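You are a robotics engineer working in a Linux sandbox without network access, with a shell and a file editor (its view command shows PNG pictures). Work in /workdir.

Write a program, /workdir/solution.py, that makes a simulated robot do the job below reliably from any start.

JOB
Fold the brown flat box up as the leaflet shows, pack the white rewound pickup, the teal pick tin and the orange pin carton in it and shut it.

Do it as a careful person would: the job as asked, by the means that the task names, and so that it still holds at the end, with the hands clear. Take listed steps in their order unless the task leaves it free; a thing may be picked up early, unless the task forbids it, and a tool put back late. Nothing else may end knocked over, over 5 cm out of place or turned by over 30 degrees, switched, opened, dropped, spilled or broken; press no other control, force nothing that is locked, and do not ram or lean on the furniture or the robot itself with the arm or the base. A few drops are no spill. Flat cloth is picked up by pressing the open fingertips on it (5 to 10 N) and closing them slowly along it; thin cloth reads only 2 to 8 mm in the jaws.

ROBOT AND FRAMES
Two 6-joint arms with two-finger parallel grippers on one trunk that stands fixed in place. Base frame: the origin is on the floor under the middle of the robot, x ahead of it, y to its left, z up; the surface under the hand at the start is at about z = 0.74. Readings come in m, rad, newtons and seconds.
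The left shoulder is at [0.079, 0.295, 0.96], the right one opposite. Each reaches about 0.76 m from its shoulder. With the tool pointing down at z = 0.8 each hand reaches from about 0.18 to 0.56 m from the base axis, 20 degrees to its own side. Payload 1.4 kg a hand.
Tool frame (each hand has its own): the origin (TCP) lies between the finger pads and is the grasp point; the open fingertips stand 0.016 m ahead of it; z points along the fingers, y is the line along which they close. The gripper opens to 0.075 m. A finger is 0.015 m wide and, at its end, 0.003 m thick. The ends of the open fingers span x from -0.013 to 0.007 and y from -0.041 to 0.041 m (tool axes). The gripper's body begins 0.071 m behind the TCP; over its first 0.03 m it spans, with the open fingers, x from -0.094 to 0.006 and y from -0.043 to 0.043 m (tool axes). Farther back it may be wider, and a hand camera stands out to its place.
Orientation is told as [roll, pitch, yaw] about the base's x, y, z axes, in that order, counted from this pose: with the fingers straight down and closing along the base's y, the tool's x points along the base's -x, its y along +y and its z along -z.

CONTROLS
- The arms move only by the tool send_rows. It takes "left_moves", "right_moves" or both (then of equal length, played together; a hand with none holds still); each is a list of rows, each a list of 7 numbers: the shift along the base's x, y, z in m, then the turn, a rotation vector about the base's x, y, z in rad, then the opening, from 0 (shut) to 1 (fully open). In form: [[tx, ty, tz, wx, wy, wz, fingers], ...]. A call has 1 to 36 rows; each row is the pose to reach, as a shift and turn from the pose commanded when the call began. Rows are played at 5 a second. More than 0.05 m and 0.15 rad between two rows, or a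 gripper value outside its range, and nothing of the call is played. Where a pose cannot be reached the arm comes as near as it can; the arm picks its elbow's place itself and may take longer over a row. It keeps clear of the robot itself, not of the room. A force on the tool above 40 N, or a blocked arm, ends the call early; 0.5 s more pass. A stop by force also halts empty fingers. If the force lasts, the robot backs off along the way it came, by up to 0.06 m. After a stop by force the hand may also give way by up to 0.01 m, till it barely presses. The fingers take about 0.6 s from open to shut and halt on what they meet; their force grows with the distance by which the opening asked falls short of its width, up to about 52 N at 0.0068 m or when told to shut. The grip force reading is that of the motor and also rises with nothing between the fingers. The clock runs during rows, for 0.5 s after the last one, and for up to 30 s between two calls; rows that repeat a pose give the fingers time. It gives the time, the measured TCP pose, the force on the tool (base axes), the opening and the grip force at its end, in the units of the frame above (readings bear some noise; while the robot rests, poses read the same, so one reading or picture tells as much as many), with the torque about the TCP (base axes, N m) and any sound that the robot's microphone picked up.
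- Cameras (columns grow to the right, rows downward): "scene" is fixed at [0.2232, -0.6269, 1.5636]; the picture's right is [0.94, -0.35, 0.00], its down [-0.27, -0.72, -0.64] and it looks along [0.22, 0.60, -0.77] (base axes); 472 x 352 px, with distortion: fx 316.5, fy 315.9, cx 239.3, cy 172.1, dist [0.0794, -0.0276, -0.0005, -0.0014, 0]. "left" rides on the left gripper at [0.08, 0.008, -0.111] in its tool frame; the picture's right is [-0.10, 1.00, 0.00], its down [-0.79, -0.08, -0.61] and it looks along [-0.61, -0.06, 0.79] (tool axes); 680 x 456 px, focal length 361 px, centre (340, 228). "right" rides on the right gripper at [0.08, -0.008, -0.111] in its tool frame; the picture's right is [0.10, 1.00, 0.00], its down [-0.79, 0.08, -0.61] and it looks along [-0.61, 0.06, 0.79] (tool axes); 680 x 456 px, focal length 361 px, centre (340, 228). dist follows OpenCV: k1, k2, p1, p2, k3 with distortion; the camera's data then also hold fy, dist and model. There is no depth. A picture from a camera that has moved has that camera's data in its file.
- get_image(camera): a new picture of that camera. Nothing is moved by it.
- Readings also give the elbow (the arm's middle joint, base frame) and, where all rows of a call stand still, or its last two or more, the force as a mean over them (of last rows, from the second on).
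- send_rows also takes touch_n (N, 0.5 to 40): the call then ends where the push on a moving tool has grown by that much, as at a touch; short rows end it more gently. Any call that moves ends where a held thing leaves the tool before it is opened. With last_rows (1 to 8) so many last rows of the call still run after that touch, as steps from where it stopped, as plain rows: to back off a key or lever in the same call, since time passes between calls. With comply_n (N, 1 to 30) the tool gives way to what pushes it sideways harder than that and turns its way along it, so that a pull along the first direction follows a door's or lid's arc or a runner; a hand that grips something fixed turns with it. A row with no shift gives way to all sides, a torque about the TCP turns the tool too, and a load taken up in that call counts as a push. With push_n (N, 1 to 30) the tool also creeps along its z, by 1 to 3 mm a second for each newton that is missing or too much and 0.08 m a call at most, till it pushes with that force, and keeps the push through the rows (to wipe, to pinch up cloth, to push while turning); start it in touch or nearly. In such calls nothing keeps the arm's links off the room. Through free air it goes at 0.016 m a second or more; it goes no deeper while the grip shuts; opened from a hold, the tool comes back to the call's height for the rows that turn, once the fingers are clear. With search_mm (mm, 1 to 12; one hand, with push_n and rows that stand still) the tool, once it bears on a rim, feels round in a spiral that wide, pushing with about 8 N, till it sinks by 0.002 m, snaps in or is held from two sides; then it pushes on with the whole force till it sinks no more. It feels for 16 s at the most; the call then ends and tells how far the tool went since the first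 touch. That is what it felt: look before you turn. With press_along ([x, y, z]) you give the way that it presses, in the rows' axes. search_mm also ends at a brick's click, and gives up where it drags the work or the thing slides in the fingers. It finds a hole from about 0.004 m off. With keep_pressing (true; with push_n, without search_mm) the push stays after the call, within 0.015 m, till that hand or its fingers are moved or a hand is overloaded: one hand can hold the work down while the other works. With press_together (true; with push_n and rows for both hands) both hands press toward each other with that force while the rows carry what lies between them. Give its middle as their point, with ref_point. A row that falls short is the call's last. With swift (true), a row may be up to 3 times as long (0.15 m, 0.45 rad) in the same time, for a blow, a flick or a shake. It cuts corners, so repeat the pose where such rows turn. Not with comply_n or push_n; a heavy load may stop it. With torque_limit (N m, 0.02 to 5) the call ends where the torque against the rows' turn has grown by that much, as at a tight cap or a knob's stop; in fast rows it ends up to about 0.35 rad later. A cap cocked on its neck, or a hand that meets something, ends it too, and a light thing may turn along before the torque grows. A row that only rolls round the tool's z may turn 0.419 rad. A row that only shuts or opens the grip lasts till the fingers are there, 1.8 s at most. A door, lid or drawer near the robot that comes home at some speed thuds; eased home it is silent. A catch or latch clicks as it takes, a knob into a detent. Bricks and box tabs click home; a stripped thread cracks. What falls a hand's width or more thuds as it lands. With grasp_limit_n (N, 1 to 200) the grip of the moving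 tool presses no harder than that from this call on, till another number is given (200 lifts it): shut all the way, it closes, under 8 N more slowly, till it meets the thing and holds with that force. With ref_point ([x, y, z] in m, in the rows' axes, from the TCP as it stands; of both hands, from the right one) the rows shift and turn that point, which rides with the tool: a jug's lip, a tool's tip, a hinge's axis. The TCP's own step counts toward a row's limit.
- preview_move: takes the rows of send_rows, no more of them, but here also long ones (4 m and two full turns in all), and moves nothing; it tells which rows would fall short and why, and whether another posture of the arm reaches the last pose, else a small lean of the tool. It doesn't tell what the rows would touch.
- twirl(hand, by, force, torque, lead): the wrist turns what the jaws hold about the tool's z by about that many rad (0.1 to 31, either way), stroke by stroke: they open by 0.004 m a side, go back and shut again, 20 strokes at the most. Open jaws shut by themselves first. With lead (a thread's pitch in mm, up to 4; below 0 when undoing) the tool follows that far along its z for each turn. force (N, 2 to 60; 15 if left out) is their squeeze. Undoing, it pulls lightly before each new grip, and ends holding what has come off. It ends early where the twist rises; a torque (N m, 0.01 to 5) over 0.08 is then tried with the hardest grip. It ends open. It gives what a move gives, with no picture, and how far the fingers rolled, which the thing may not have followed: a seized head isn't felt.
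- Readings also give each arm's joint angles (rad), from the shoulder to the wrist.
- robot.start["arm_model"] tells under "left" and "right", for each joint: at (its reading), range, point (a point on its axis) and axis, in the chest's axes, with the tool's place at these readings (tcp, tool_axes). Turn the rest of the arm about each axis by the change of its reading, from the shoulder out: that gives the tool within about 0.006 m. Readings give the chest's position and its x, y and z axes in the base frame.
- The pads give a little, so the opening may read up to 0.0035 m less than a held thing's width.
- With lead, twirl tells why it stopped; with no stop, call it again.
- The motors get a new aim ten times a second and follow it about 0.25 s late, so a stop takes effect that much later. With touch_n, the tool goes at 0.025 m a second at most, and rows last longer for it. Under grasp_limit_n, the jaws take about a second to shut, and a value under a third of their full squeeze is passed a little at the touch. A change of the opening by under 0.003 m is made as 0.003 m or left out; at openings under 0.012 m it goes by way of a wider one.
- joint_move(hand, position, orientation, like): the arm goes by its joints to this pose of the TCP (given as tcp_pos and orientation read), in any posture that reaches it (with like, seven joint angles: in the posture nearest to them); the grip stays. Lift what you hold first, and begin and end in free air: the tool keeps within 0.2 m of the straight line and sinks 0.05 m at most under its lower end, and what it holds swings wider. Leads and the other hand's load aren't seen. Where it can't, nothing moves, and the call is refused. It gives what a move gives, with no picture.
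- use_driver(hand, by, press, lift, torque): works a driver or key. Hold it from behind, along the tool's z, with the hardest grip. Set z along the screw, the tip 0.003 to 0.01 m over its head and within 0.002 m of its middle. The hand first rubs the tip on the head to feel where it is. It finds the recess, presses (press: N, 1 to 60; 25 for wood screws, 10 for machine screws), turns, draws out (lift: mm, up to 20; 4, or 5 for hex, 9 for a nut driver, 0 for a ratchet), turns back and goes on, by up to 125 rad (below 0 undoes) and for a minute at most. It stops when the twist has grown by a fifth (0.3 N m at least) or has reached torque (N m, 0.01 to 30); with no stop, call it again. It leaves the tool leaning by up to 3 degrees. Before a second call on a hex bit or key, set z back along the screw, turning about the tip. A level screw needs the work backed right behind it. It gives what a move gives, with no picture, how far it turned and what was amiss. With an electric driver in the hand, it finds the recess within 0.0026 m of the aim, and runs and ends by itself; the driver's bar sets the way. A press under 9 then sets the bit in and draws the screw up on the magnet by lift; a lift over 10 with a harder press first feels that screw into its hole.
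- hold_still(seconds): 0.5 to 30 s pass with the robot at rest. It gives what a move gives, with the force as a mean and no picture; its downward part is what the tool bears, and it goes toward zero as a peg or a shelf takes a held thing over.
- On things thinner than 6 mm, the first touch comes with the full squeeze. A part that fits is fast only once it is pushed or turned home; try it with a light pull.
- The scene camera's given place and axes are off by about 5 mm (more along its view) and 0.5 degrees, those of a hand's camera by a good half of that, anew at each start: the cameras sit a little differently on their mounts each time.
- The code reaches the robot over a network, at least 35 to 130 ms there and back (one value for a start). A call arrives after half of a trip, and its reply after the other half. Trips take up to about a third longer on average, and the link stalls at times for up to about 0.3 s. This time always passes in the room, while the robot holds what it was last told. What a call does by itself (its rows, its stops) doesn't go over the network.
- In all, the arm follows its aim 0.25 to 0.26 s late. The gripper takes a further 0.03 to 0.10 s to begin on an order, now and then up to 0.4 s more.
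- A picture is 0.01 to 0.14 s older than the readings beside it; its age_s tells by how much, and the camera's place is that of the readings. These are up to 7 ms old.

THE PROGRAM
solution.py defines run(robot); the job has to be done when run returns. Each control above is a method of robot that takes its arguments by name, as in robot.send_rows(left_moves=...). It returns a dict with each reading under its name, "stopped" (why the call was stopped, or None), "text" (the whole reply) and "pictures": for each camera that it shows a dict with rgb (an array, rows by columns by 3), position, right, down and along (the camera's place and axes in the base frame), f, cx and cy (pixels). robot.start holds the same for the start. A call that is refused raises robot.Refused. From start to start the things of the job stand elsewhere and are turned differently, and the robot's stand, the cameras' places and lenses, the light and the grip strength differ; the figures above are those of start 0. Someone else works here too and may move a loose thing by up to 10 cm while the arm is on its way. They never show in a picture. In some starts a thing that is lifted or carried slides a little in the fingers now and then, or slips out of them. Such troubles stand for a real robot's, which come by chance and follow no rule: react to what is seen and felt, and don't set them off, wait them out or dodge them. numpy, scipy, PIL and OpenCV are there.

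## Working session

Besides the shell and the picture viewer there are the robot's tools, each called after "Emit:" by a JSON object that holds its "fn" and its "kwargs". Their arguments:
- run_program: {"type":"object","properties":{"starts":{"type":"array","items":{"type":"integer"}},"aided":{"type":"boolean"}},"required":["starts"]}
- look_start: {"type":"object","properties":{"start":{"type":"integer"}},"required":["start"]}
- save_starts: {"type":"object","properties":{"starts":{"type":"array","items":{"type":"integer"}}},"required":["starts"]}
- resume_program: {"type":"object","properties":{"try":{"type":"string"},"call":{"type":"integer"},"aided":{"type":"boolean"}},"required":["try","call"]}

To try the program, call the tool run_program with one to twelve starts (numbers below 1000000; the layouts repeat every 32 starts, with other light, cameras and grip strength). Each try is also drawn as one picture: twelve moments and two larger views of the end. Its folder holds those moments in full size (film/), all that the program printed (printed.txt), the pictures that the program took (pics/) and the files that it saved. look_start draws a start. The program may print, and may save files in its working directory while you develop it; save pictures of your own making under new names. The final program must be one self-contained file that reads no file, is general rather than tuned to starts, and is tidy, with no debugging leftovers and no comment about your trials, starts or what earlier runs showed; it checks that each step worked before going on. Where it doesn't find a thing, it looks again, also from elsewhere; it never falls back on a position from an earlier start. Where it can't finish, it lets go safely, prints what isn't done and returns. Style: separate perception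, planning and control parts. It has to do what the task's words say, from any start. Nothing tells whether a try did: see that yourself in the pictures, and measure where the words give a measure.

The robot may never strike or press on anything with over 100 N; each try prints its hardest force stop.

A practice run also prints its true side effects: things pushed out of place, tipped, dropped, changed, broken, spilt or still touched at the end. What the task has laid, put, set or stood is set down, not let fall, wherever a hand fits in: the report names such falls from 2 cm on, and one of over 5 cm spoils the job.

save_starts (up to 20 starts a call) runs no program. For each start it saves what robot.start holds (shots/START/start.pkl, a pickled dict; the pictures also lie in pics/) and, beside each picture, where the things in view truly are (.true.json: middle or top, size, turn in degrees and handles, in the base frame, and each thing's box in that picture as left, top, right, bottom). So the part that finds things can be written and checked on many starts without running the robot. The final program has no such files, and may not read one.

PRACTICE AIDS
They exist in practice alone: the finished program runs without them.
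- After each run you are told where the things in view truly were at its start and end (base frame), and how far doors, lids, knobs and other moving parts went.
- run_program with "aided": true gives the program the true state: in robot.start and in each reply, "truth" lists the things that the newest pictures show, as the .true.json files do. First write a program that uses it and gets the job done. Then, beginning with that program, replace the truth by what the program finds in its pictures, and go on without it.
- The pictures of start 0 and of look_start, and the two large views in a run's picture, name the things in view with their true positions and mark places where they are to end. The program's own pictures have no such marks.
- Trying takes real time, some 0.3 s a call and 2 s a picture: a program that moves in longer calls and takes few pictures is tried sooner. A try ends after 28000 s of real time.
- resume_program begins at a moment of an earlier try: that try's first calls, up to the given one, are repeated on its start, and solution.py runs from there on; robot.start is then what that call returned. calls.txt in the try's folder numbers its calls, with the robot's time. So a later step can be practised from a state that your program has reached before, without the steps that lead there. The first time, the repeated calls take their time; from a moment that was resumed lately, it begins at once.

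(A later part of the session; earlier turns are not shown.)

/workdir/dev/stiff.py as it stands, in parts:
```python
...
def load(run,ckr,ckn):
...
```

Emit:
{"fn": "run_program", "kwargs": {"starts": [129,136,140,142,144,148,152,154,155,157,158,159]}}

```text
start 129: the program ran to its end; ended at 1100 s after 354 calls; force stops 0; side effects: none; picture: runs/107_start129/film.png
truly, at the start (base frame, m): brown flat box middle [0.384, 0.104, 0.741], turned 84.0 degrees; white rewound pickup middle [0.479, 0.301, 0.749], turned 19.0 degrees; brown flat box inside top [0.382, 0.104, 0.743], turned 84.0 degrees; teal pick tin middle [0.436, -0.117, 0.748], turned 3.0 degrees; orange pin carton middle [0.578, -0.157, 0.748], turned 166.0 degrees; brown flat box right back ear middle [0.319, 0.23, 0.741], turned to 0.0 degrees (shut 90.0, open 0.0); brown flat box right side middle [0.397, 0.221, 0.741], turned to -0.0 degrees (shut 90.0, open 0.0); brown flat box right lid wing middle [0.243, 0.227, 0.741], turned to 0.0 degrees (shut 90.0, open 0.0); brown flat box left back ear middle [0.294, -0.005, 0.741], turned to 0.0 degrees (shut 90.0, open 0.0); brown flat box left side middle [0.371, -0.013, 0.741], turned to 0.0 degrees (shut 90.0, open 0.0); brown flat box back wall middle [0.306, 0.112, 0.741], turned to -0.0 degrees (shut 90.0, open 0.0); brown flat box lid middle [0.234, 0.12, 0.741], turned to -0.0 degrees (shut 90.0, open 0.0); small valve middle [0.408, -0.279, 0.778], turned -90.0 degrees; brown flat box right front ear middle [0.476, 0.213, 0.741], turned to -0.0 degrees (shut 90.0, open 0.0); brown flat box left lid wing middle [0.22, 0.014, 0.741], turned to 0.0 degrees (shut 90.0, open 0.0); brown flat box left front ear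 middle [0.451, -0.022, 0.741], turned to 0.0 degrees (shut 90.0, open 0.0)
truly, at the end (base frame, m): brown flat box inside top [0.341, 0.005, 0.743], turned -81.0 degrees; rectifier valve middle [0.408, -0.331, 0.794], turned -55.0 degrees; small valve middle [0.408, -0.279, 0.778], turned -90.0 degrees; black amplifier knob middle [0.35, -0.42, 0.749], turned -130.0 degrees; power valve middle [0.47, -0.331, 0.788], turned -70.0 degrees; white power lead middle [0.316, 0.45, 0.742]; small valve middle [0.47, -0.279, 0.778], turned -90.0 degrees; black amplifier knob middle [0.35, -0.48, 0.749], turned -105.0 degrees; white power plug middle [0.427, 0.426, 0.745], turned 90.0 degrees; valve block middle [0.47, -0.305, 0.749], turned -90.0 degrees; brown flat box left side middle [0.324, 0.101, 0.763], turned to 89.8 degrees (shut 90.0, open 0.0); brown flat box left lid wing middle [0.33, 0.096, 0.767], turned to 92.2 degrees (shut 90.0, open 0.0); white power plug middle [0.427, 0.474, 0.745], turned 90.0 degrees; power valve middle [0.532, -0.331, 0.788], turned -120.0 degrees; small valve middle [0.532, -0.279, 0.778], turned -90.0 degrees; brown flat box right side middle [0.355, -0.089, 0.763], turned to 91.8 degrees (shut 90.0, open 0.0)
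truly, parts that move: brown flat box right back ear turns from 90 (shut) to 0 (open) degrees: 0 at the start, -73.8 to 151.2 on the way, 89.4 at the end; brown flat box right side turns from 90 (shut) to 0 (open) degrees: -0 at the start, -0 to 159.3 on the way, 91.8 at the end; brown flat box right lid wing turns from 90 (shut) to 0 (open) degrees: 0 at the start, -6.4 to 157.8 on the way, 92 at the end; brown flat box left back ear turns from 90 (shut) to 0 (open) degrees: 0 at the start, -75.5 to 145.9 on the way, 89.3 at the end; brown flat box left side turns from 90 (shut) to 0 (open) degrees: 0 at the start, 0 to 159.8 on the way, 89.8 at the end; brown flat box back wall turns from 90 (shut) to 0 (open) degrees: -0 at the start, -0.9 to 90.6 on the way, 87.2 at the end; brown flat box lid turns from 90 (shut) to 0 (open) degrees: -0 at the start, -0.3 to 95.6 on the way, 95.3 at the end; brown flat box right front ear turns from 90 (shut) to 0 (open) degrees: -0 at the start, -73.8 to 151.5 on the way, 89.6 at the end
The box is folded, packed and shut.

start 136: the program ran to its end; ended at 1380 s after 464 calls; force stops 0; side effects: none; picture: runs/107_start136/film.png
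truly, at the start (base frame, m): brown flat box middle [0.242, 0.138, 0.741], turned -123.0 degrees; white rewound pickup middle [0.391, 0.322, 0.749], turned 132.0 degrees; brown flat box inside top [0.244, 0.137, 0.743], turned -123.0 degrees; teal pick tin middle [0.336, -0.116, 0.748], turned -55.0 degrees; orange pin carton middle [0.235, -0.107, 0.748], turned 142.0 degrees; brown flat box right back ear middle [0.243, -0.003, 0.741], turned to 0.0 degrees (shut 90.0, open 0.0); brown flat box right lid wing middle [0.312, -0.036, 0.741], turned to 0.0 degrees (shut 90.0, open 0.0); brown flat box left side middle [0.307, 0.237, 0.741], turned to 0.0 degrees (shut 90.0, open 0.0); brown flat box left front ear middle [0.239, 0.281, 0.741], turned to -0.0 degrees (shut 90.0, open 0.0); brown flat box back wall middle [0.308, 0.095, 0.741], turned to -0.0 degrees (shut 90.0, open 0.0); brown flat box lid middle [0.369, 0.056, 0.741], turned to -0.0 degrees (shut 90.0, open 0.0); brown flat box right side middle [0.178, 0.039, 0.741], turned to 0.0 degrees (shut 90.0, open 0.0); brown flat box left back ear middle [0.372, 0.195, 0.741], turned to 0.0 degrees (shut 90.0, open 0.0); brown flat box lid flap middle [0.426, 0.018, 0.741], turned to 0.0 degrees (shut 90.0, open 0.0); white power plug middle [0.277, 0.476, 0.745], turned 90.0 degrees; small valve middle [0.258, -0.229, 0.778], turned -90.0 degrees
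truly, at the end (base frame, m): brown flat box inside top [0.328, 0.027, 0.743], turned -73.0 degrees; rectifier valve middle [0.258, -0.281, 0.794], turned -55.0 degrees; power valve middle [0.32, -0.281, 0.788], turned -70.0 degrees; power valve middle [0.382, -0.281, 0.788], turned -120.0 degrees; small valve middle [0.32, -0.229, 0.778], turned -90.0 degrees; small valve middle [0.258, -0.229, 0.778], turned -90.0 degrees; small valve middle [0.382, -0.229, 0.778], turned -90.0 degrees; valve block middle [0.32, -0.255, 0.749], turned -90.0 degrees; white power plug middle [0.277, 0.476, 0.745], turned 90.0 degrees; valve amplifier middle [0.35, -0.49, 0.796], turned -90.0 degrees; brown flat box left side middle [0.298, 0.119, 0.763], turned to 89.9 degrees (shut 90.0, open 0.0); brown flat box left lid wing middle [0.305, 0.116, 0.766], turned to 89.9 degrees (shut 90.0, open 0.0); white power plug middle [0.277, 0.524, 0.745], turned 90.0 degrees; white power lead middle [0.166, 0.5, 0.742]; brown flat box right side middle [0.355, -0.066, 0.763], turned to 90.4 degrees (shut 90.0, open 0.0); brown flat box right lid wing middle [0.359, -0.058, 0.766], turned to 94.9 degrees (shut 90.0, open 0.0)
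truly, parts that move: brown flat box right back ear turns from 90 (shut) to 0 (open) degrees: 0 at the start, -76.5 to 143.8 on the way, 90 at the end; brown flat box right lid wing turns from 90 (shut) to 0 (open) degrees: 0 at the start, -0.9 to 161.1 on the way, 94.9 at the end; brown flat box left side turns from 90 (shut) to 0 (open) degrees: 0 at the start, 0 to 159.3 on the way, 89.9 at the end; brown flat box left front ear turns from 90 (shut) to 0 (open) degrees: -0 at the start, -74.1 to 151.5 on the way, 89.5 at the end; brown flat box back wall turns from 90 (shut) to 0 (open) degrees: -0 at the start, -1.8 to 90.6 on the way, 87.3 at the end; brown flat box lid turns from 90 (shut) to 0 (open) degrees: -0 at the start, -0.5 to 96.3 on the way, 96.3 at the end; brown flat box right side turns from 90 (shut) to 0 (open) degrees: 0 at the start, 0 to 160.1 on the way, 90.4 at the end; brown flat box left back ear turns from 90 (shut) to 0 (open) degrees: 0 at the start, -74 to 146.3 on the way, 89.7 at the end
catch: the finger lost the inner wall's edge
wing: the right hand is out of reach at [ 0.233 -0.039  0.801]
wing: the right hand is out of reach at [ 0.233 -0.035  0.801]
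tin: the jaws didn't shut on it as they should
The box is folded, packed and shut.

start 140: the program ran to its end; ended at 1186 s after 387 calls; force stops 0; side effects: none; picture: runs/107_start140/film.png
truly, at the start (base frame, m): brown flat box middle [0.321, 0.04, 0.741], turned -85.0 degrees; white rewound pickup middle [0.415, 0.278, 0.749], turned 55.0 degrees; brown flat box inside top [0.322, 0.041, 0.743], turned -85.0 degrees; teal pick tin middle [0.493, -0.201, 0.748], turned 87.0 degrees; orange pin carton middle [0.26, -0.183, 0.748], turned -116.0 degrees; brown flat box left side middle [0.31, 0.158, 0.741], turned to 0.0 degrees (shut 90.0, open 0.0); brown flat box right side middle [0.332, -0.077, 0.741], turned to 0.0 degrees (shut 90.0, open 0.0); brown flat box right front ear middle [0.252, -0.085, 0.741], turned to -0.0 degrees (shut 90.0, open 0.0); brown flat box left front ear middle [0.23, 0.15, 0.741], turned to -0.0 degrees (shut 90.0, open 0.0); brown flat box left back ear middle [0.387, 0.165, 0.741], turned to 0.0 degrees (shut 90.0, open 0.0); brown flat box right back ear middle [0.409, -0.07, 0.741], turned to 0.0 degrees (shut 90.0, open 0.0); brown flat box front wall middle [0.243, 0.033, 0.741], turned to -0.0 degrees (shut 90.0, open 0.0); brown flat box back wall middle [0.399, 0.048, 0.741], turned to -0.0 degrees (shut 90.0, open 0.0); brown flat box wall top middle [0.218, 0.031, 0.741], turned to -0.0 degrees (shut 90.0, open 0.0); small valve middle [0.358, -0.279, 0.778], turned -90.0 degrees; brown flat box inner wall middle [0.194, 0.029, 0.741], turned to -0.0 degrees (shut 90.0, open 0.0)
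truly, at the end (base frame, m): brown flat box inside top [0.351, 0.005, 0.743], turned -71.0 degrees; rectifier valve middle [0.358, -0.331, 0.794], turned -55.0 degrees; small valve middle [0.358, -0.279, 0.778], turned -90.0 degrees; power valve middle [0.42, -0.331, 0.788], turned -70.0 degrees; small valve middle [0.42, -0.279, 0.778], turned -90.0 degrees; black amplifier knob middle [0.3, -0.42, 0.749], turned -130.0 degrees; valve block middle [0.42, -0.305, 0.749], turned -90.0 degrees; power valve middle [0.482, -0.331, 0.788], turned -120.0 degrees; black amplifier knob middle [0.3, -0.48, 0.749], turned -105.0 degrees; brown flat box left side middle [0.319, 0.096, 0.763], turned to 89.8 degrees (shut 90.0, open 0.0); brown flat box left lid wing middle [0.325, 0.092, 0.767], turned to 94.3 degrees (shut 90.0, open 0.0); brown flat box right side middle [0.38, -0.087, 0.763], turned to 91.1 degrees (shut 90.0, open 0.0); brown flat box right lid wing middle [0.383, -0.08, 0.767], turned to 93.5 degrees (shut 90.0, open 0.0); valve amplifier middle [0.45, -0.54, 0.796], turned -90.0 degrees; brown flat box wall top middle [0.299, -0.013, 0.785], turned to 88.2 degrees (shut 90.0, open 0.0); brown flat box lid middle [0.356, 0.006, 0.782], turned to 95.2 degrees (shut 90.0, open 0.0)
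truly, parts that move: brown flat box left side turns from 90 (shut) to 0 (open) degrees: 0 at the start, 0 to 159.5 on the way, 89.8 at the end; brown flat box right side turns from 90 (shut) to 0 (open) degrees: 0 at the start, 0 to 160 on the way, 91.1 at the end; brown flat box right front ear turns from 90 (shut) to 0 (open) degrees: -0 at the start, -76.1 to 151.6 on the way, 89.6 at the end; brown flat box left front ear turns from 90 (shut) to 0 (open) degrees: -0 at the start, -74.6 to 151.1 on the way, 89.5 at the end; brown flat box left back ear turns from 90 (shut) to 0 (open) degrees: 0 at the start, -74.5 to 148.5 on the way, 89.3 at the end; brown flat box right back ear turns from 90 (shut) to 0 (open) degrees: 0 at the start, -76 to 147.3 on the way, 87.6 at the end; brown flat box front wall turns from 90 (shut) to 0 (open) degrees: -0 at the start, -0 to 90.6 on the way, 89.3 at the end; brown flat box back wall turns from 90 (shut) to 0 (open) degrees: -0 at the start, -2.6 to 90.6 on the way, 87.2 at the end
wing: right hand out of reach, approached as far as the arm can: row 1 (row 1: the arm can't take that pose from this posture; short by 0.0 m and 0.087 rad)
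shut: the flap doesn't go into the box
The box is folded, packed and shut.

start 142: the program ran to its end; ended at 1264 s after 403 calls; force stops 0; side effects: none; picture: runs/107_start142/film.png
truly, at the start (base frame, m): brown flat box middle [0.489, -0.052, 0.741], turned 83.0 degrees; white rewound pickup middle [0.452, 0.113, 0.749], turned 16.0 degrees; brown flat box inside top [0.487, -0.052, 0.743], turned 83.0 degrees; teal pick tin middle [0.526, -0.282, 0.748], turned -173.0 degrees; orange pin carton middle [0.336, -0.343, 0.748], turned -140.0 degrees; brown flat box lid flap middle [0.27, -0.027, 0.741], turned to 0.0 degrees (shut 90.0, open 0.0); brown flat box right lid wing middle [0.348, 0.072, 0.741], turned to 0.0 degrees (shut 90.0, open 0.0); brown flat box lid middle [0.338, -0.035, 0.741], turned to -0.0 degrees (shut 90.0, open 0.0); brown flat box left lid wing middle [0.324, -0.141, 0.741], turned to 0.0 degrees (shut 90.0, open 0.0); brown flat box left back ear middle [0.398, -0.16, 0.741], turned to 0.0 degrees (shut 90.0, open 0.0); brown flat box right back ear middle [0.425, 0.074, 0.741], turned to 0.0 degrees (shut 90.0, open 0.0); small valve middle [0.408, -0.429, 0.778], turned -90.0 degrees; brown flat box back wall middle [0.411, -0.043, 0.741], turned to -0.0 degrees (shut 90.0, open 0.0); rectifier valve middle [0.408, -0.481, 0.794], turned -55.0 degrees; brown flat box left side middle [0.475, -0.169, 0.741], turned to 0.0 degrees (shut 90.0, open 0.0); small valve middle [0.47, -0.429, 0.778], turned -90.0 degrees
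truly, at the end (base frame, m): brown flat box inside top [0.342, -0.032, 0.743], turned -84.0 degrees; white power lead middle [0.316, 0.3, 0.742]; yellow patch lead middle [0.306, 0.41, 0.743]; small valve middle [0.408, -0.429, 0.778], turned -90.0 degrees; yellow patch plug middle [0.417, 0.386, 0.747], turned 90.0 degrees; white power plug middle [0.427, 0.276, 0.745], turned 90.0 degrees; rectifier valve middle [0.408, -0.481, 0.794], turned -55.0 degrees; yellow patch plug middle [0.417, 0.434, 0.747], turned 90.0 degrees; small valve middle [0.47, -0.429, 0.778], turned -90.0 degrees; brown flat box right side middle [0.35, -0.128, 0.763], turned to 89.9 degrees (shut 90.0, open 0.0); brown flat box right lid wing middle [0.355, -0.123, 0.766], turned to 90.4 degrees (shut 90.0, open 0.0); power valve middle [0.47, -0.481, 0.788], turned -70.0 degrees; valve block middle [0.47, -0.455, 0.749], turned -90.0 degrees; white power plug middle [0.427, 0.497, 0.745], turned 90.0 degrees; small valve middle [0.532, -0.429, 0.778], turned -90.0 degrees; brown flat box left side middle [0.331, 0.063, 0.763], turned to 91.7 degrees (shut 90.0, open 0.0)
truly, parts that move: brown flat box lid flap turns from 90 (shut) to 0 (open) degrees: 0 at the start, -14.8 to 128.6 on the way, 83.8 at the end; brown flat box right lid wing turns from 90 (shut) to 0 (open) degrees: 0 at the start, -5.8 to 154.8 on the way, 90.4 at the end; brown flat box lid turns from 90 (shut) to 0 (open) degrees: -0 at the start, -1.7 to 95.8 on the way, 95.7 at the end; brown flat box left lid wing turns from 90 (shut) to 0 (open) degrees: 0 at the start, 0 to 155.6 on the way, 90.9 at the end; brown flat box left back ear turns from 90 (shut) to 0 (open) degrees: 0 at the start, -76.3 to 148.2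 on the way, 89.4 at the end; brown flat box right back ear turns from 90 (shut) to 0 (open) degrees: 0 at the start, -75.9 to 144.8 on the way, 89.3 at the end; brown flat box back wall turns from 90 (shut) to 0 (open) degrees: -0 at the start, -2.1 to 90.6 on the way, 87.3 at the end; brown flat box left side turns from 90 (shut) to 0 (open) degrees: 0 at the start, 0 to 160.1 on the way, 91.7 at the end
flap: not yet as it should be: flap
pickup: no hand can take it from where it lies
pickup: the jaws didn't shut on it as they should
The box is folded, packed and shut.

start 144: the program ran to its end; ended at 1113 s after 367 calls; force stops 0; side effects: none; picture: runs/107_start144/film.png
truly, at the start (base frame, m): brown flat box middle [0.428, -0.038, 0.741], turned -102.0 degrees; white rewound pickup middle [0.575, 0.123, 0.749], turned -35.0 degrees; brown flat box inside top [0.43, -0.039, 0.743], turned -102.0 degrees; teal pick tin middle [0.328, -0.282, 0.748], turned -161.0 degrees; orange pin carton middle [0.493, -0.268, 0.748], turned -171.0 degrees; brown flat box inner wall middle [0.303, -0.013, 0.741], turned to -0.0 degrees (shut 90.0, open 0.0); brown flat box wall top middle [0.327, -0.018, 0.741], turned to -0.0 degrees (shut 90.0, open 0.0); brown flat box left front ear middle [0.373, 0.093, 0.741], turned to -0.0 degrees (shut 90.0, open 0.0); brown flat box front wall middle [0.351, -0.023, 0.741], turned to -0.0 degrees (shut 90.0, open 0.0); brown flat box right front ear middle [0.326, -0.138, 0.741], turned to -0.0 degrees (shut 90.0, open 0.0); brown flat box left side middle [0.452, 0.077, 0.741], turned to 0.0 degrees (shut 90.0, open 0.0); brown flat box right side middle [0.404, -0.154, 0.741], turned to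 0.0 degrees (shut 90.0, open 0.0); brown flat box right back ear middle [0.48, -0.169, 0.741], turned to 0.0 degrees (shut 90.0, open 0.0); white power lead middle [0.316, 0.3, 0.742]; brown flat box left back ear middle [0.528, 0.062, 0.741], turned to 0.0 degrees (shut 90.0, open 0.0); brown flat box back wall middle [0.505, -0.054, 0.741], turned to -0.0 degrees (shut 90.0, open 0.0)
truly, at the end (base frame, m): brown flat box inside top [0.355, -0.035, 0.743], turned -84.0 degrees; white power lead middle [0.316, 0.3, 0.742]; small valve middle [0.408, -0.429, 0.778], turned -90.0 degrees; white power plug middle [0.427, 0.276, 0.745], turned 90.0 degrees; rectifier valve middle [0.408, -0.481, 0.794], turned -55.0 degrees; small valve middle [0.47, -0.429, 0.778], turned -90.0 degrees; brown flat box right side middle [0.364, -0.131, 0.763], turned to 90.5 degrees (shut 90.0, open 0.0); brown flat box right lid wing middle [0.369, -0.126, 0.766], turned to 91.8 degrees (shut 90.0, open 0.0); power valve middle [0.47, -0.481, 0.788], turned -70.0 degrees; valve block middle [0.47, -0.455, 0.749], turned -90.0 degrees; small valve middle [0.532, -0.429, 0.778], turned -90.0 degrees; brown flat box left side middle [0.343, 0.06, 0.763], turned to 91.5 degrees (shut 90.0, open 0.0); brown flat box left lid wing middle [0.349, 0.056, 0.766], turned to 92.7 degrees (shut 90.0, open 0.0); brown flat box wall top middle [0.3, -0.041, 0.785], turned to 83.1 degrees (shut 90.0, open 0.0); black amplifier knob middle [0.35, -0.57, 0.749], turned -130.0 degrees; power valve middle [0.532, -0.481, 0.788], turned -120.0 degrees
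truly, parts that move: brown flat box inner wall turns from 90 (shut) to 0 (open) degrees: -0 at the start, -0 to 109.8 on the way, 95.9 at the end; brown flat box wall top turns from 90 (shut) to 0 (open) degrees: -0 at the start, -0 to 98.6 on the way, 83.1 at the end; brown flat box left front ear turns from 90 (shut) to 0 (open) degrees: -0 at the start, -76.6 to 151.2 on the way, 89.6 at the end; brown flat box front wall turns from 90 (shut) to 0 (open) degrees: -0 at the start, -0 to 90.6 on the way, 89.4 at the end; brown flat box right front ear turns from 90 (shut) to 0 (open) degrees: -0 at the start, -75.4 to 151.1 on the way, 89.6 at the end; brown flat box left side turns from 90 (shut) to 0 (open) degrees: 0 at the start, 0 to 160.1 on the way, 91.5 at the end; brown flat box right side turns from 90 (shut) to 0 (open) degrees: 0 at the start, 0 to 159.8 on the way, 90.5 at the end; brown flat box right back ear turns from 90 (shut) to 0 (open) degrees: 0 at the start, -75.4 to 148.7 on the way, 89.4 at the end
pickup: no hand can take it from where it lies
pickup: no hand can take it from where it lies
The box is folded, packed and shut.

start 148: the program ran to its end; ended at 1111 s after 369 calls; force stops 0; side effects: none; picture: runs/107_start148/film.png
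truly, at the start (base frame, m): brown flat box middle [0.273, 0.091, 0.741], turned -68.0 degrees; white rewound pickup middle [0.426, 0.359, 0.749], turned -171.0 degrees; brown flat box inside top [0.275, 0.092, 0.743], turned -68.0 degrees; teal pick tin middle [0.465, -0.054, 0.748], turned -21.0 degrees; orange pin carton middle [0.431, -0.145, 0.748], turned -61.0 degrees; brown flat box left back ear middle [0.3, 0.23, 0.741], turned to 0.0 degrees (shut 90.0, open 0.0); brown flat box left lid wing middle [0.375, 0.249, 0.741], turned to 0.0 degrees (shut 90.0, open 0.0); rectifier valve middle [0.308, -0.281, 0.794], turned -55.0 degrees; brown flat box back wall middle [0.345, 0.121, 0.741], turned to -0.0 degrees (shut 90.0, open 0.0); black amplifier knob middle [0.25, -0.43, 0.749], turned -105.0 degrees; brown flat box lid middle [0.413, 0.148, 0.741], turned to -0.0 degrees (shut 90.0, open 0.0); black amplifier knob middle [0.25, -0.37, 0.749], turned -130.0 degrees; brown flat box left side middle [0.228, 0.201, 0.741], turned to 0.0 degrees (shut 90.0, open 0.0); power valve middle [0.37, -0.281, 0.788], turned -70.0 degrees; valve amplifier middle [0.4, -0.49, 0.796], turned -90.0 degrees; brown flat box lid flap middle [0.477, 0.174, 0.741], turned to 0.0 degrees (shut 90.0, open 0.0)
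truly, at the end (base frame, m): brown flat box inside top [0.306, 0.054, 0.743], turned -74.0 degrees; rectifier valve middle [0.308, -0.281, 0.794], turned -55.0 degrees; power valve middle [0.37, -0.281, 0.788], turned -70.0 degrees; small valve middle [0.308, -0.229, 0.778], turned -90.0 degrees; small valve middle [0.37, -0.229, 0.778], turned -90.0 degrees; power valve middle [0.432, -0.281, 0.788], turned -120.0 degrees; valve block middle [0.37, -0.255, 0.749], turned -90.0 degrees; small valve middle [0.432, -0.229, 0.778], turned -90.0 degrees; brown flat box left lid wing middle [0.284, 0.143, 0.767], turned to 94.5 degrees (shut 90.0, open 0.0); brown flat box left side middle [0.278, 0.147, 0.763], turned to 90.5 degrees (shut 90.0, open 0.0); white power plug middle [0.327, 0.476, 0.745], turned 90.0 degrees; valve amplifier middle [0.4, -0.49, 0.796], turned -90.0 degrees; white power lead middle [0.216, 0.5, 0.742]; white power plug middle [0.327, 0.524, 0.745], turned 90.0 degrees; brown flat box lid middle [0.312, 0.056, 0.783], turned to 94.7 degrees (shut 90.0, open 0.0); brown flat box back wall middle [0.36, 0.07, 0.763], turned to 87.2 degrees (shut 90.0, open 0.0)
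truly, parts that move: brown flat box left back ear turns from 90 (shut) to 0 (open) degrees: 0 at the start, -74.6 to 145.4 on the way, 89.4 at the end; brown flat box left lid wing turns from 90 (shut) to 0 (open) degrees: 0 at the start, 0 to 159.7 on the way, 94.5 at the end; brown flat box back wall turns from 90 (shut) to 0 (open) degrees: -0 at the start, -1.1 to 90.6 on the way, 87.2 at the end; brown flat box lid turns from 90 (shut) to 0 (open) degrees: -0 at the start, -0.6 to 94.9 on the way, 94.7 at the end; brown flat box left side turns from 90 (shut) to 0 (open) degrees: 0 at the start, 0 to 159.5 on the way, 90.5 at the end; brown flat box lid flap turns from 90 (shut) to 0 (open) degrees: 0 at the start, -14.7 to 126.4 on the way, 84.8 at the end; brown flat box front wall turns from 90 (shut) to 0 (open) degrees: -0 at the start, -0.5 to 90.5 on the way, 89.3 at the end; brown flat box wall top turns from 90 (shut) to 0 (open) degrees: -0 at the start, -0 to 98.2 on the way, 90.6 at the end
The box is folded, packed and shut.

start 152: the program ran to its end; ended at 1140 s after 376 calls; force stops 0; side effects: none; picture: runs/107_start152/film.png
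truly, at the start (base frame, m): brown flat box middle [0.325, 0.115, 0.741], turned -85.0 degrees; white rewound pickup middle [0.356, 0.31, 0.749], turned 152.0 degrees; brown flat box inside top [0.327, 0.115, 0.743], turned -85.0 degrees; teal pick tin middle [0.475, -0.125, 0.748], turned -4.0 degrees; valve amplifier middle [0.4, -0.49, 0.796], turned -90.0 degrees; brown flat box left back ear middle [0.391, 0.24, 0.741], turned to 0.0 degrees (shut 90.0, open 0.0); brown flat box left side middle [0.314, 0.232, 0.741], turned to 0.0 degrees (shut 90.0, open 0.0); black amplifier knob middle [0.25, -0.43, 0.749], turned -105.0 degrees; brown flat box left lid wing middle [0.468, 0.236, 0.741], turned to 0.0 degrees (shut 90.0, open 0.0); brown flat box back wall middle [0.403, 0.122, 0.741], turned to -0.0 degrees (shut 90.0, open 0.0); brown flat box left front ear middle [0.234, 0.225, 0.741], turned to -0.0 degrees (shut 90.0, open 0.0); power valve middle [0.37, -0.281, 0.788], turned -70.0 degrees; rectifier valve middle [0.308, -0.281, 0.794], turned -55.0 degrees; black amplifier knob middle [0.25, -0.37, 0.749], turned -130.0 degrees; power valve middle [0.432, -0.281, 0.788], turned -120.0 degrees; brown flat box lid middle [0.476, 0.129, 0.741], turned to -0.0 degrees (shut 90.0, open 0.0)
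truly, at the end (base frame, m): brown flat box middle [0.343, 0.01, 0.741], turned -85.0 degrees; white rewound pickup middle [0.341, 0.066, 0.752], turned -173.0 degrees; brown flat box inside top [0.344, 0.01, 0.743], turned -85.0 degrees; teal pick tin middle [0.351, -0.04, 0.751], turned 102.0 degrees; orange pin carton middle [0.342, 0.029, 0.751], turned 7.0 degrees; rectifier valve middle [0.308, -0.281, 0.794], turned -55.0 degrees; power valve middle [0.37, -0.281, 0.788], turned -70.0 degrees; small valve middle [0.308, -0.229, 0.778], turned -90.0 degrees; small valve middle [0.37, -0.229, 0.778], turned -90.0 degrees; black amplifier knob middle [0.25, -0.37, 0.749], turned -130.0 degrees; power valve middle [0.432, -0.281, 0.788], turned -120.0 degrees; valve block middle [0.37, -0.255, 0.749], turned -90.0 degrees; black amplifier knob middle [0.25, -0.43, 0.749], turned -105.0 degrees; small valve middle [0.432, -0.229, 0.778], turned -90.0 degrees; white power plug middle [0.327, 0.476, 0.745], turned 90.0 degrees; valve amplifier middle [0.4, -0.49, 0.796], turned -90.0 degrees
truly, parts that move: brown flat box left back ear turns from 90 (shut) to 0 (open) degrees: 0 at the start, -73.8 to 145.9 on the way, 89.3 at the end; brown flat box left side turns from 90 (shut) to 0 (open) degrees: 0 at the start, 0 to 159.3 on the way, 90 at the end; brown flat box left lid wing turns from 90 (shut) to 0 (open) degrees: 0 at the start, 0 to 160 on the way, 94.5 at the end; brown flat box back wall turns from 90 (shut) to 0 (open) degrees: -0 at the start, -1.3 to 90.2 on the way, 87.1 at the end; brown flat box left front ear turns from 90 (shut) to 0 (open) degrees: -0 at the start, -73.9 to 151.5 on the way, 89.5 at the end; brown flat box lid turns from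 90 (shut) to 0 (open) degrees: -0 at the start, -0.6 to 93.8 on the way, 93.7 at the end; brown flat box front wall turns from 90 (shut) to 0 (open) degrees: -0 at the start, -0.1 to 90.6 on the way, 89.3 at the end; brown flat box wall top turns from 90 (shut) to 0 (open) degrees: -0 at the start, -0 to 98.6 on the way, 91.4 at the end
wing: the jaws missed the wing
The box is folded, packed and shut.

start 154: the program ran to its end; ended at 1111 s after 377 calls; force stops 0; side effects: none; picture: runs/107_start154/film.png
truly, at the start (base frame, m): brown flat box middle [0.418, 0.061, 0.741], turned -105.0 degrees; white rewound pickup middle [0.564, 0.345, 0.749], turned 12.0 degrees; brown flat box inside top [0.42, 0.061, 0.743], turned -105.0 degrees; teal pick tin middle [0.332, -0.105, 0.748], turned -26.0 degrees; orange pin carton middle [0.461, -0.146, 0.748], turned 90.0 degrees; brown flat box right front ear middle [0.31, -0.032, 0.741], turned to -0.0 degrees (shut 90.0, open 0.0); brown flat box right side middle [0.388, -0.053, 0.741], turned to 0.0 degrees (shut 90.0, open 0.0); small valve middle [0.408, -0.229, 0.778], turned -90.0 degrees; brown flat box right back ear middle [0.463, -0.073, 0.741], turned to 0.0 degrees (shut 90.0, open 0.0); brown flat box front wall middle [0.343, 0.082, 0.741], turned to -0.0 degrees (shut 90.0, open 0.0); brown flat box left front ear middle [0.371, 0.196, 0.741], turned to -0.0 degrees (shut 90.0, open 0.0); brown flat box wall top middle [0.319, 0.088, 0.741], turned to -0.0 degrees (shut 90.0, open 0.0); brown flat box inner wall middle [0.295, 0.094, 0.741], turned to -0.0 degrees (shut 90.0, open 0.0); rectifier valve middle [0.408, -0.281, 0.794], turned -55.0 degrees; small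 valve middle [0.47, -0.229, 0.778], turned -90.0 degrees; brown flat box left side middle [0.449, 0.175, 0.741], turned to 0.0 degrees (shut 90.0, open 0.0)
truly, at the end (base frame, m): brown flat box middle [0.336, 0.069, 0.741], turned -77.0 degrees; brown flat box inside top [0.338, 0.069, 0.743], turned -77.0 degrees; rectifier valve middle [0.408, -0.281, 0.794], turned -55.0 degrees; black amplifier knob middle [0.35, -0.37, 0.749], turned -130.0 degrees; small valve middle [0.408, -0.229, 0.778], turned -90.0 degrees; black amplifier knob middle [0.35, -0.43, 0.749], turned -105.0 degrees; brown flat box left lid wing middle [0.32, 0.16, 0.768], turned to 89.6 degrees (shut 90.0, open 0.0); brown flat box left side middle [0.315, 0.163, 0.763], turned to 89.9 degrees (shut 90.0, open 0.0); power valve middle [0.47, -0.281, 0.788], turned -70.0 degrees; small valve middle [0.47, -0.229, 0.778], turned -90.0 degrees; white power lead middle [0.316, 0.5, 0.742]; valve block middle [0.47, -0.255, 0.749], turned -90.0 degrees; power valve middle [0.532, -0.281, 0.788], turned -120.0 degrees; white power plug middle [0.427, 0.476, 0.745], turned 90.0 degrees; brown flat box lid middle [0.343, 0.07, 0.783], turned to 94.2 degrees (shut 90.0, open 0.0); brown flat box wall top middle [0.284, 0.057, 0.785], turned to 86.0 degrees (shut 90.0, open 0.0)
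truly, parts that move: brown flat box right front ear turns from 90 (shut) to 0 (open) degrees: -0 at the start, -75.2 to 151.4 on the way, 89.5 at the end; brown flat box right side turns from 90 (shut) to 0 (open) degrees: 0 at the start, 0 to 159.7 on the way, 89.6 at the end; brown flat box right back ear turns from 90 (shut) to 0 (open) degrees: 0 at the start, -75.2 to 144.8 on the way, 89.3 at the end; brown flat box front wall turns from 90 (shut) to 0 (open) degrees: -0 at the start, -0 to 90.6 on the way, 89.3 at the end; brown flat box left front ear turns from 90 (shut) to 0 (open) degrees: -0 at the start, -76.4 to 151.3 on the way, 89.5 at the end; brown flat box wall top turns from 90 (shut) to 0 (open) degrees: -0 at the start, -0 to 98.6 on the way, 86 at the end; brown flat box inner wall turns from 90 (shut) to 0 (open) degrees: -0 at the start, -0 to 109.7 on the way, 93.1 at the end; brown flat box left side turns from 90 (shut) to 0 (open) degrees: 0 at the start, 0 to 160.1 on the way, 89.9 at the end
wing: left hand out of reach, approached as far as the arm can: row 1 (row 1: the arm can't take that pose from this posture; short by 0.0 m and 0.052 rad)
carton: no hand can take it from where it lies
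carton: no hand can take it from where it lies
carton: no hand can take it from where it lies
carton: no hand can take it from where it lies
The box is folded, packed and shut.

start 155: the program ran to its end; ended at 1214 s after 400 calls; force stops 0; side effects: none; picture: runs/107_start155/film.png
truly, at the start (base frame, m): brown flat box middle [0.492, -0.089, 0.741], turned -64.0 degrees; white rewound pickup middle [0.424, 0.178, 0.749], turned -158.0 degrees; brown flat box inside top [0.494, -0.088, 0.743], turned -64.0 degrees; teal pick tin middle [0.685, -0.253, 0.748], turned -128.0 degrees; orange pin carton middle [0.388, -0.272, 0.748], turned -174.0 degrees; brown flat box inner wall middle [0.378, -0.145, 0.741], turned to -0.0 degrees (shut 90.0, open 0.0); brown flat box left front ear middle [0.368, -0.019, 0.741], turned to -0.0 degrees (shut 90.0, open 0.0); brown flat box wall top middle [0.4, -0.134, 0.741], turned to -0.0 degrees (shut 90.0, open 0.0); brown flat box front wall middle [0.422, -0.123, 0.741], turned to -0.0 degrees (shut 90.0, open 0.0); brown flat box left side middle [0.44, 0.017, 0.741], turned to 0.0 degrees (shut 90.0, open 0.0); brown flat box right front ear middle [0.473, -0.23, 0.741], turned to -0.0 degrees (shut 90.0, open 0.0); small valve middle [0.458, -0.379, 0.778], turned -90.0 degrees; brown flat box left back ear middle [0.509, 0.051, 0.741], turned to 0.0 degrees (shut 90.0, open 0.0); brown flat box right side middle [0.545, -0.195, 0.741], turned to 0.0 degrees (shut 90.0, open 0.0); rectifier valve middle [0.458, -0.431, 0.794], turned -55.0 degrees; small valve middle [0.52, -0.379, 0.778], turned -90.0 degrees
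truly, at the end (base frame, m): brown flat box inside top [0.386, 0.011, 0.743], turned -73.0 degrees; white power lead middle [0.366, 0.35, 0.742]; small valve middle [0.458, -0.379, 0.778], turned -90.0 degrees; rectifier valve middle [0.458, -0.431, 0.794], turned -55.0 degrees; yellow patch lead middle [0.356, 0.46, 0.743]; white power plug middle [0.477, 0.326, 0.745], turned 90.0 degrees; small valve middle [0.52, -0.379, 0.778], turned -90.0 degrees; white power plug middle [0.477, 0.374, 0.745], turned 90.0 degrees; power valve middle [0.52, -0.431, 0.788], turned -70.0 degrees; brown flat box left side middle [0.356, 0.103, 0.763], turned to 89.8 degrees (shut 90.0, open 0.0); brown flat box left lid wing middle [0.363, 0.101, 0.766], turned to 87.5 degrees (shut 90.0, open 0.0); black amplifier knob middle [0.4, -0.52, 0.749], turned -130.0 degrees; valve block middle [0.52, -0.405, 0.749], turned -90.0 degrees; brown flat box right side middle [0.411, -0.082, 0.763], turned to 90.1 degrees (shut 90.0, open 0.0); brown flat box right lid wing middle [0.415, -0.075, 0.766], turned to 92.7 degrees (shut 90.0, open 0.0); small valve middle [0.582, -0.379, 0.778], turned -90.0 degrees
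truly, parts that move: brown flat box inner wall turns from 90 (shut) to 0 (open) degrees: -0 at the start, -3.3 to 108.1 on the way, 92.9 at the end; brown flat box left front ear turns from 90 (shut) to 0 (open) degrees: -0 at the start, -76.3 to 151.4 on the way, 89.5 at the end; brown flat box wall top turns from 90 (shut) to 0 (open) degrees: -0 at the start, -2.7 to 98.7 on the way, 86.1 at the end; brown flat box front wall turns from 90 (shut) to 0 (open) degrees: -0 at the start, -0 to 90.6 on the way, 89.3 at the end; brown flat box left side turns from 90 (shut) to 0 (open) degrees: 0 at the start, 0 to 160.1 on the way, 89.8 at the end; brown flat box right front ear turns from 90 (shut) to 0 (open) degrees: -0 at the start, -74.1 to 151.1 on the way, 89.5 at the end; brown flat box left back ear turns from 90 (shut) to 0 (open) degrees: 0 at the start, -76.3 to 148.4 on the way, 89.3 at the end; brown flat box right side turns from 90 (shut) to 0 (open) degrees: 0 at the start, 0 to 159.4 on the way, 90.1 at the end
carton: the jaws didn't shut on it as they should
shut: the flap doesn't go into the box
The box is folded, packed and shut.

start 157: the program ran to its end; ended at 1065 s after 340 calls; force stops 0; side effects: none; picture: runs/107_start157/film.png
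truly, at the start (base frame, m): brown flat box middle [0.437, 0.055, 0.741], turned -70.0 degrees; white rewound pickup middle [0.384, 0.26, 0.749], turned 127.0 degrees; brown flat box inside top [0.439, 0.056, 0.743], turned -70.0 degrees; teal pick tin middle [0.396, -0.162, 0.748], turned -150.0 degrees; orange pin carton middle [0.516, -0.233, 0.748], turned 66.0 degrees; brown flat box left front ear middle [0.322, 0.139, 0.741], turned to -0.0 degrees (shut 90.0, open 0.0); brown flat box left side middle [0.397, 0.167, 0.741], turned to 0.0 degrees (shut 90.0, open 0.0); brown flat box wall top middle [0.34, 0.021, 0.741], turned to -0.0 degrees (shut 90.0, open 0.0); brown flat box front wall middle [0.363, 0.029, 0.741], turned to -0.0 degrees (shut 90.0, open 0.0); brown flat box inner wall middle [0.317, 0.012, 0.741], turned to -0.0 degrees (shut 90.0, open 0.0); brown flat box left back ear middle [0.47, 0.193, 0.741], turned to 0.0 degrees (shut 90.0, open 0.0); brown flat box back wall middle [0.511, 0.082, 0.741], turned to -0.0 degrees (shut 90.0, open 0.0); brown flat box right front ear middle [0.401, -0.083, 0.741], turned to -0.0 degrees (shut 90.0, open 0.0); brown flat box right side middle [0.477, -0.056, 0.741], turned to 0.0 degrees (shut 90.0, open 0.0); brown flat box left lid wing middle [0.545, 0.208, 0.741], turned to 0.0 degrees (shut 90.0, open 0.0); brown flat box lid middle [0.579, 0.106, 0.741], turned to -0.0 degrees (shut 90.0, open 0.0)
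truly, at the end (base frame, m): brown flat box inside top [0.381, -0.007, 0.743], turned -80.0 degrees; rectifier valve middle [0.408, -0.381, 0.794], turned -55.0 degrees; small valve middle [0.408, -0.329, 0.778], turned -90.0 degrees; white power lead middle [0.316, 0.4, 0.742]; small valve middle [0.47, -0.329, 0.778], turned -90.0 degrees; power valve middle [0.47, -0.381, 0.788], turned -70.0 degrees; white power plug middle [0.427, 0.376, 0.745], turned 90.0 degrees; valve block middle [0.47, -0.355, 0.749], turned -90.0 degrees; black amplifier knob middle [0.35, -0.47, 0.749], turned -130.0 degrees; white power plug middle [0.427, 0.424, 0.745], turned 90.0 degrees; yellow patch lead middle [0.306, 0.51, 0.743]; small valve middle [0.532, -0.329, 0.778], turned -90.0 degrees; yellow patch plug middle [0.417, 0.486, 0.747], turned 90.0 degrees; power valve middle [0.532, -0.381, 0.788], turned -120.0 degrees; brown flat box right side middle [0.396, -0.102, 0.763], turned to 91.2 degrees (shut 90.0, open 0.0); brown flat box right lid wing middle [0.401, -0.096, 0.766], turned to 91.5 degrees (shut 90.0, open 0.0)
truly, parts that move: brown flat box left front ear turns from 90 (shut) to 0 (open) degrees: -0 at the start, -74.6 to 151.1 on the way, 89.6 at the end; brown flat box left side turns from 90 (shut) to 0 (open) degrees: 0 at the start, 0 to 159.5 on the way, 91.7 at the end; brown flat box wall top turns from 90 (shut) to 0 (open) degrees: -0 at the start, -0 to 98.5 on the way, 90.7 at the end; brown flat box front wall turns from 90 (shut) to 0 (open) degrees: -0 at the start, -0.4 to 90.6 on the way, 89.3 at the end; brown flat box inner wall turns from 90 (shut) to 0 (open) degrees: -0 at the start, -0 to 108.6 on the way, 88.4 at the end; brown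 flat box left back ear turns from 90 (shut) to 0 (open) degrees: 0 at the start, -74.6 to 147.8 on the way, 89.4 at the end; brown flat box back wall turns from 90 (shut) to 0 (open) degrees: -0 at the start, -2.1 to 90.6 on the way, 87.3 at the end; brown flat box right front ear turns from 90 (shut) to 0 (open) degrees: -0 at the start, -75.2 to 151.3 on the way, 89.6 at the end
The box is folded, packed and shut.

start 158: the program ran to its end; ended at 1061 s after 348 calls; force stops 0; side effects: none; picture: runs/107_start158/film.png
truly, at the start (base frame, m): brown flat box middle [0.322, -0.011, 0.741], turned -81.0 degrees; white rewound pickup middle [0.495, 0.24, 0.749], turned -122.0 degrees; brown flat box inside top [0.324, -0.011, 0.743], turned -81.0 degrees; teal pick tin middle [0.474, -0.18, 0.748], turned -51.0 degrees; orange pin carton middle [0.312, -0.207, 0.748], turned 9.0 degrees; brown flat box left side middle [0.303, 0.106, 0.741], turned to 0.0 degrees (shut 90.0, open 0.0); brown flat box left back ear middle [0.38, 0.118, 0.741], turned to 0.0 degrees (shut 90.0, open 0.0); brown flat box left front ear middle [0.224, 0.092, 0.741], turned to -0.0 degrees (shut 90.0, open 0.0); brown flat box back wall middle [0.4, 0.001, 0.741], turned to -0.0 degrees (shut 90.0, open 0.0); brown flat box front wall middle [0.245, -0.024, 0.741], turned to -0.0 degrees (shut 90.0, open 0.0); small valve middle [0.358, -0.329, 0.778], turned -90.0 degrees; brown flat box left lid wing middle [0.457, 0.12, 0.741], turned to 0.0 degrees (shut 90.0, open 0.0); brown flat box wall top middle [0.22, -0.028, 0.741], turned to -0.0 degrees (shut 90.0, open 0.0); small valve middle [0.42, -0.329, 0.778], turned -90.0 degrees; brown flat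 box lid middle [0.472, 0.013, 0.741], turned to -0.0 degrees (shut 90.0, open 0.0); rectifier valve middle [0.358, -0.381, 0.794], turned -55.0 degrees
truly, at the end (base frame, m): brown flat box inside top [0.371, -0.007, 0.743], turned -83.0 degrees; rectifier valve middle [0.358, -0.381, 0.794], turned -55.0 degrees; small valve middle [0.358, -0.329, 0.778], turned -90.0 degrees; small valve middle [0.42, -0.329, 0.778], turned -90.0 degrees; power valve middle [0.42, -0.381, 0.788], turned -70.0 degrees; valve block middle [0.42, -0.355, 0.749], turned -90.0 degrees; small valve middle [0.482, -0.329, 0.778], turned -90.0 degrees; power valve middle [0.482, -0.381, 0.788], turned -120.0 degrees; black amplifier knob middle [0.3, -0.47, 0.749], turned -130.0 degrees; brown flat box right side middle [0.381, -0.103, 0.763], turned to 89.8 degrees (shut 90.0, open 0.0); brown flat box right lid wing middle [0.386, -0.097, 0.766], turned to 94.3 degrees (shut 90.0, open 0.0); brown flat box left side middle [0.357, 0.088, 0.763], turned to 91.7 degrees (shut 90.0, open 0.0); brown flat box left lid wing middle [0.363, 0.083, 0.766], turned to 94.4 degrees (shut 90.0, open 0.0); brown flat box wall top middle [0.316, -0.014, 0.784], turned to 91.6 degrees (shut 90.0, open 0.0); brown flat box front wall middle [0.313, -0.015, 0.763], turned to 89.3 degrees (shut 90.0, open 0.0); brown flat box inner wall middle [0.32, -0.014, 0.763], turned to 87.5 degrees (shut 90.0, open 0.0)
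truly, parts that move: brown flat box left side turns from 90 (shut) to 0 (open) degrees: 0 at the start, 0 to 159.3 on the way, 91.7 at the end; brown flat box left back ear turns from 90 (shut) to 0 (open) degrees: 0 at the start, -73.7 to 145.2 on the way, 89.4 at the end; brown flat box left front ear turns from 90 (shut) to 0 (open) degrees: -0 at the start, -73.8 to 151.8 on the way, 89.6 at the end; brown flat box back wall turns from 90 (shut) to 0 (open) degrees: -0 at the start, -0.5 to 90.6 on the way, 87.3 at the end; brown flat box front wall turns from 90 (shut) to 0 (open) degrees: -0 at the start, -0 to 90.6 on the way, 89.3 at the end; brown flat box left lid wing turns from 90 (shut) to 0 (open) degrees: 0 at the start, 0 to 160 on the way, 94.4 at the end; brown flat box wall top turns from 90 (shut) to 0 (open) degrees: -0 at the start, -0 to 98.5 on the way, 91.6 at the end; brown flat box lid turns from 90 (shut) to 0 (open) degrees: -0 at the start, -0.5 to 95.8 on the way, 95.6 at the end
The box is folded, packed and shut.

start 159: the program ran to its end; ended at 1152 s after 389 calls; force stops 0; side effects: none; picture: runs/107_start159/film.png
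truly, at the start (base frame, m): brown flat box middle [0.385, -0.056, 0.741], turned -60.0 degrees; white rewound pickup middle [0.314, 0.115, 0.749], turned -123.0 degrees; brown flat box inside top [0.387, -0.055, 0.743], turned -60.0 degrees; teal pick tin middle [0.488, -0.335, 0.748], turned -13.0 degrees; orange pin carton middle [0.398, -0.312, 0.748], turned 108.0 degrees; brown flat box left front ear middle [0.257, 0.007, 0.741], turned to -0.0 degrees (shut 90.0, open 0.0); brown flat box left side middle [0.327, 0.047, 0.741], turned to 0.0 degrees (shut 90.0, open 0.0); brown flat box front wall middle [0.317, -0.095, 0.741], turned to -0.0 degrees (shut 90.0, open 0.0); brown flat box wall top middle [0.296, -0.107, 0.741], turned to -0.0 degrees (shut 90.0, open 0.0); brown flat box left back ear middle [0.394, 0.085, 0.741], turned to 0.0 degrees (shut 90.0, open 0.0); brown flat box inner wall middle [0.275, -0.119, 0.741], turned to -0.0 degrees (shut 90.0, open 0.0); brown flat box right front ear middle [0.374, -0.198, 0.741], turned to -0.0 degrees (shut 90.0, open 0.0); brown flat box back wall middle [0.453, -0.017, 0.741], turned to -0.0 degrees (shut 90.0, open 0.0); small valve middle [0.358, -0.429, 0.778], turned -90.0 degrees; brown flat box left lid wing middle [0.465, 0.114, 0.741], turned to 0.0 degrees (shut 90.0, open 0.0); small valve middle [0.42, -0.429, 0.778], turned -90.0 degrees
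truly, at the end (base frame, m): brown flat box middle [0.33, -0.02, 0.741], turned -72.0 degrees; white power lead middle [0.266, 0.3, 0.742]; small valve middle [0.358, -0.429, 0.778], turned -90.0 degrees; white power plug middle [0.377, 0.324, 0.745], turned 90.0 degrees; yellow patch lead middle [0.256, 0.41, 0.743]; yellow patch plug middle [0.367, 0.386, 0.747], turned 90.0 degrees; white power plug middle [0.377, 0.276, 0.745], turned 90.0 degrees; rectifier valve middle [0.358, -0.481, 0.794], turned -55.0 degrees; small valve middle [0.42, -0.429, 0.778], turned -90.0 degrees; yellow patch plug middle [0.367, 0.434, 0.747], turned 90.0 degrees; power valve middle [0.42, -0.481, 0.788], turned -70.0 degrees; valve block middle [0.42, -0.455, 0.749], turned -90.0 degrees; brown flat box right side middle [0.359, -0.112, 0.763], turned to 89.6 degrees (shut 90.0, open 0.0); small valve middle [0.482, -0.429, 0.778], turned -90.0 degrees; brown flat box right lid wing middle [0.362, -0.105, 0.769], turned to 93.9 degrees (shut 90.0, open 0.0); power valve middle [0.482, -0.481, 0.788], turned -120.0 degrees
truly, parts that move: brown flat box left front ear turns from 90 (shut) to 0 (open) degrees: -0 at the start, -76.9 to 151.4 on the way, 89.5 at the end; brown flat box left side turns from 90 (shut) to 0 (open) degrees: 0 at the start, 0 to 160.2 on the way, 89.6 at the end; brown flat box front wall turns from 90 (shut) to 0 (open) degrees: -0 at the start, -0 to 90.6 on the way, 89.3 at the end; brown flat box wall top turns from 90 (shut) to 0 (open) degrees: -0 at the start, -0 to 98.7 on the way, 90 at the end; brown flat box left back ear turns from 90 (shut) to 0 (open) degrees: 0 at the start, -76.9 to 150.6 on the way, 89.3 at the end; brown flat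 box inner wall turns from 90 (shut) to 0 (open) degrees: -0 at the start, -0 to 108.9 on the way, 89 at the end; brown flat box right front ear turns from 90 (shut) to 0 (open) degrees: -0 at the start, -76.8 to 151.4 on the way, 89.5 at the end; brown flat box back wall turns from 90 (shut) to 0 (open) degrees: -0 at the start, -1.1 to 90.6 on the way, 87.1 at the end
tin: the jaws didn't shut on it as they should
shut: the flap doesn't go into the box
The box is folded, packed and shut.
```

```bash
cd /workdir; cmp solution.py sol_v2_107.py && echo same; cat tmp/ends.py; python3 tmp/ends.py 107 tmp/m.png; grep -l . shots/14/pics/*.true.json 2>/dev/null; python3 - <<'E'
import json,glob
for f in glob.glob('/workdir/shots/14/**/*.true.json',recursive=True):
    d=json.load(open(f)); d=d if isinstance(d,list) else d.get('things',d)
    print(f,[(t['name'],t.get('centre')) for t in d if 'plug' in t['name']])
E
```

```text
same
import sys,glob,cv2,numpy as np
run=sys.argv[1]; out=sys.argv[2]
dirs=sorted(glob.glob(f'/workdir/runs/{run}_start*'),key=lambda d:int(d.split('start')[-1]))
ims=[]
for d in dirs:
    pics=sorted(glob.glob(d+'/pics/*.png'))
    for f in (pics[-2],pics[-1]):
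        im=cv2.imread(f)[::-1,::-1]
        im=cv2.resize(im,(425,285),interpolation=cv2.INTER_AREA)
        cv2.putText(im,d.split('/')[-1]+' '+f.split('/')[-1][:-4],(3,14),0,0.5,(0,255,255),1); ims.append(im)
while len(ims)%4: ims.append(ims[0]*0)
cv2.imwrite(out,np.vstack([np.hstack(ims[i:i+4]) for i in range(0,len(ims),4)]))
shots/14/pics/000_left.true.json
shots/14/pics/000_right.true.json
shots/14/pics/000_scene.true.json
/workdir/shots/14/pics/000_scene.true.json [('yellow patch plug', [0.417, 0.434, 0.747]), ('white power plug', [0.427, 0.497, 0.745]), ('yellow patch plug', [0.417, 0.386, 0.747]), ('white power plug', [0.427, 0.324, 0.745]), ('white power plug', [0.427, 0.276, 0.745])]
/workdir/shots/14/pics/000_right.true.json [('yellow patch plug', [0.417, 0.434, 0.747]), ('white power plug', [0.427, 0.497, 0.745]), ('yellow patch plug', [0.417, 0.386, 0.747]), ('white power plug', [0.427, 0.324, 0.745]), ('white power plug', [0.427, 0.276, 0.745])]
/workdir/shots/14/pics/000_left.true.json [('yellow patch plug', [0.417, 0.434, 0.747]), ('white power plug', [0.427, 0.497, 0.745]), ('yellow patch plug', [0.417, 0.386, 0.747]), ('white power plug', [0.427, 0.324, 0.745]), ('white power plug', [0.427, 0.276, 0.745])]
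```

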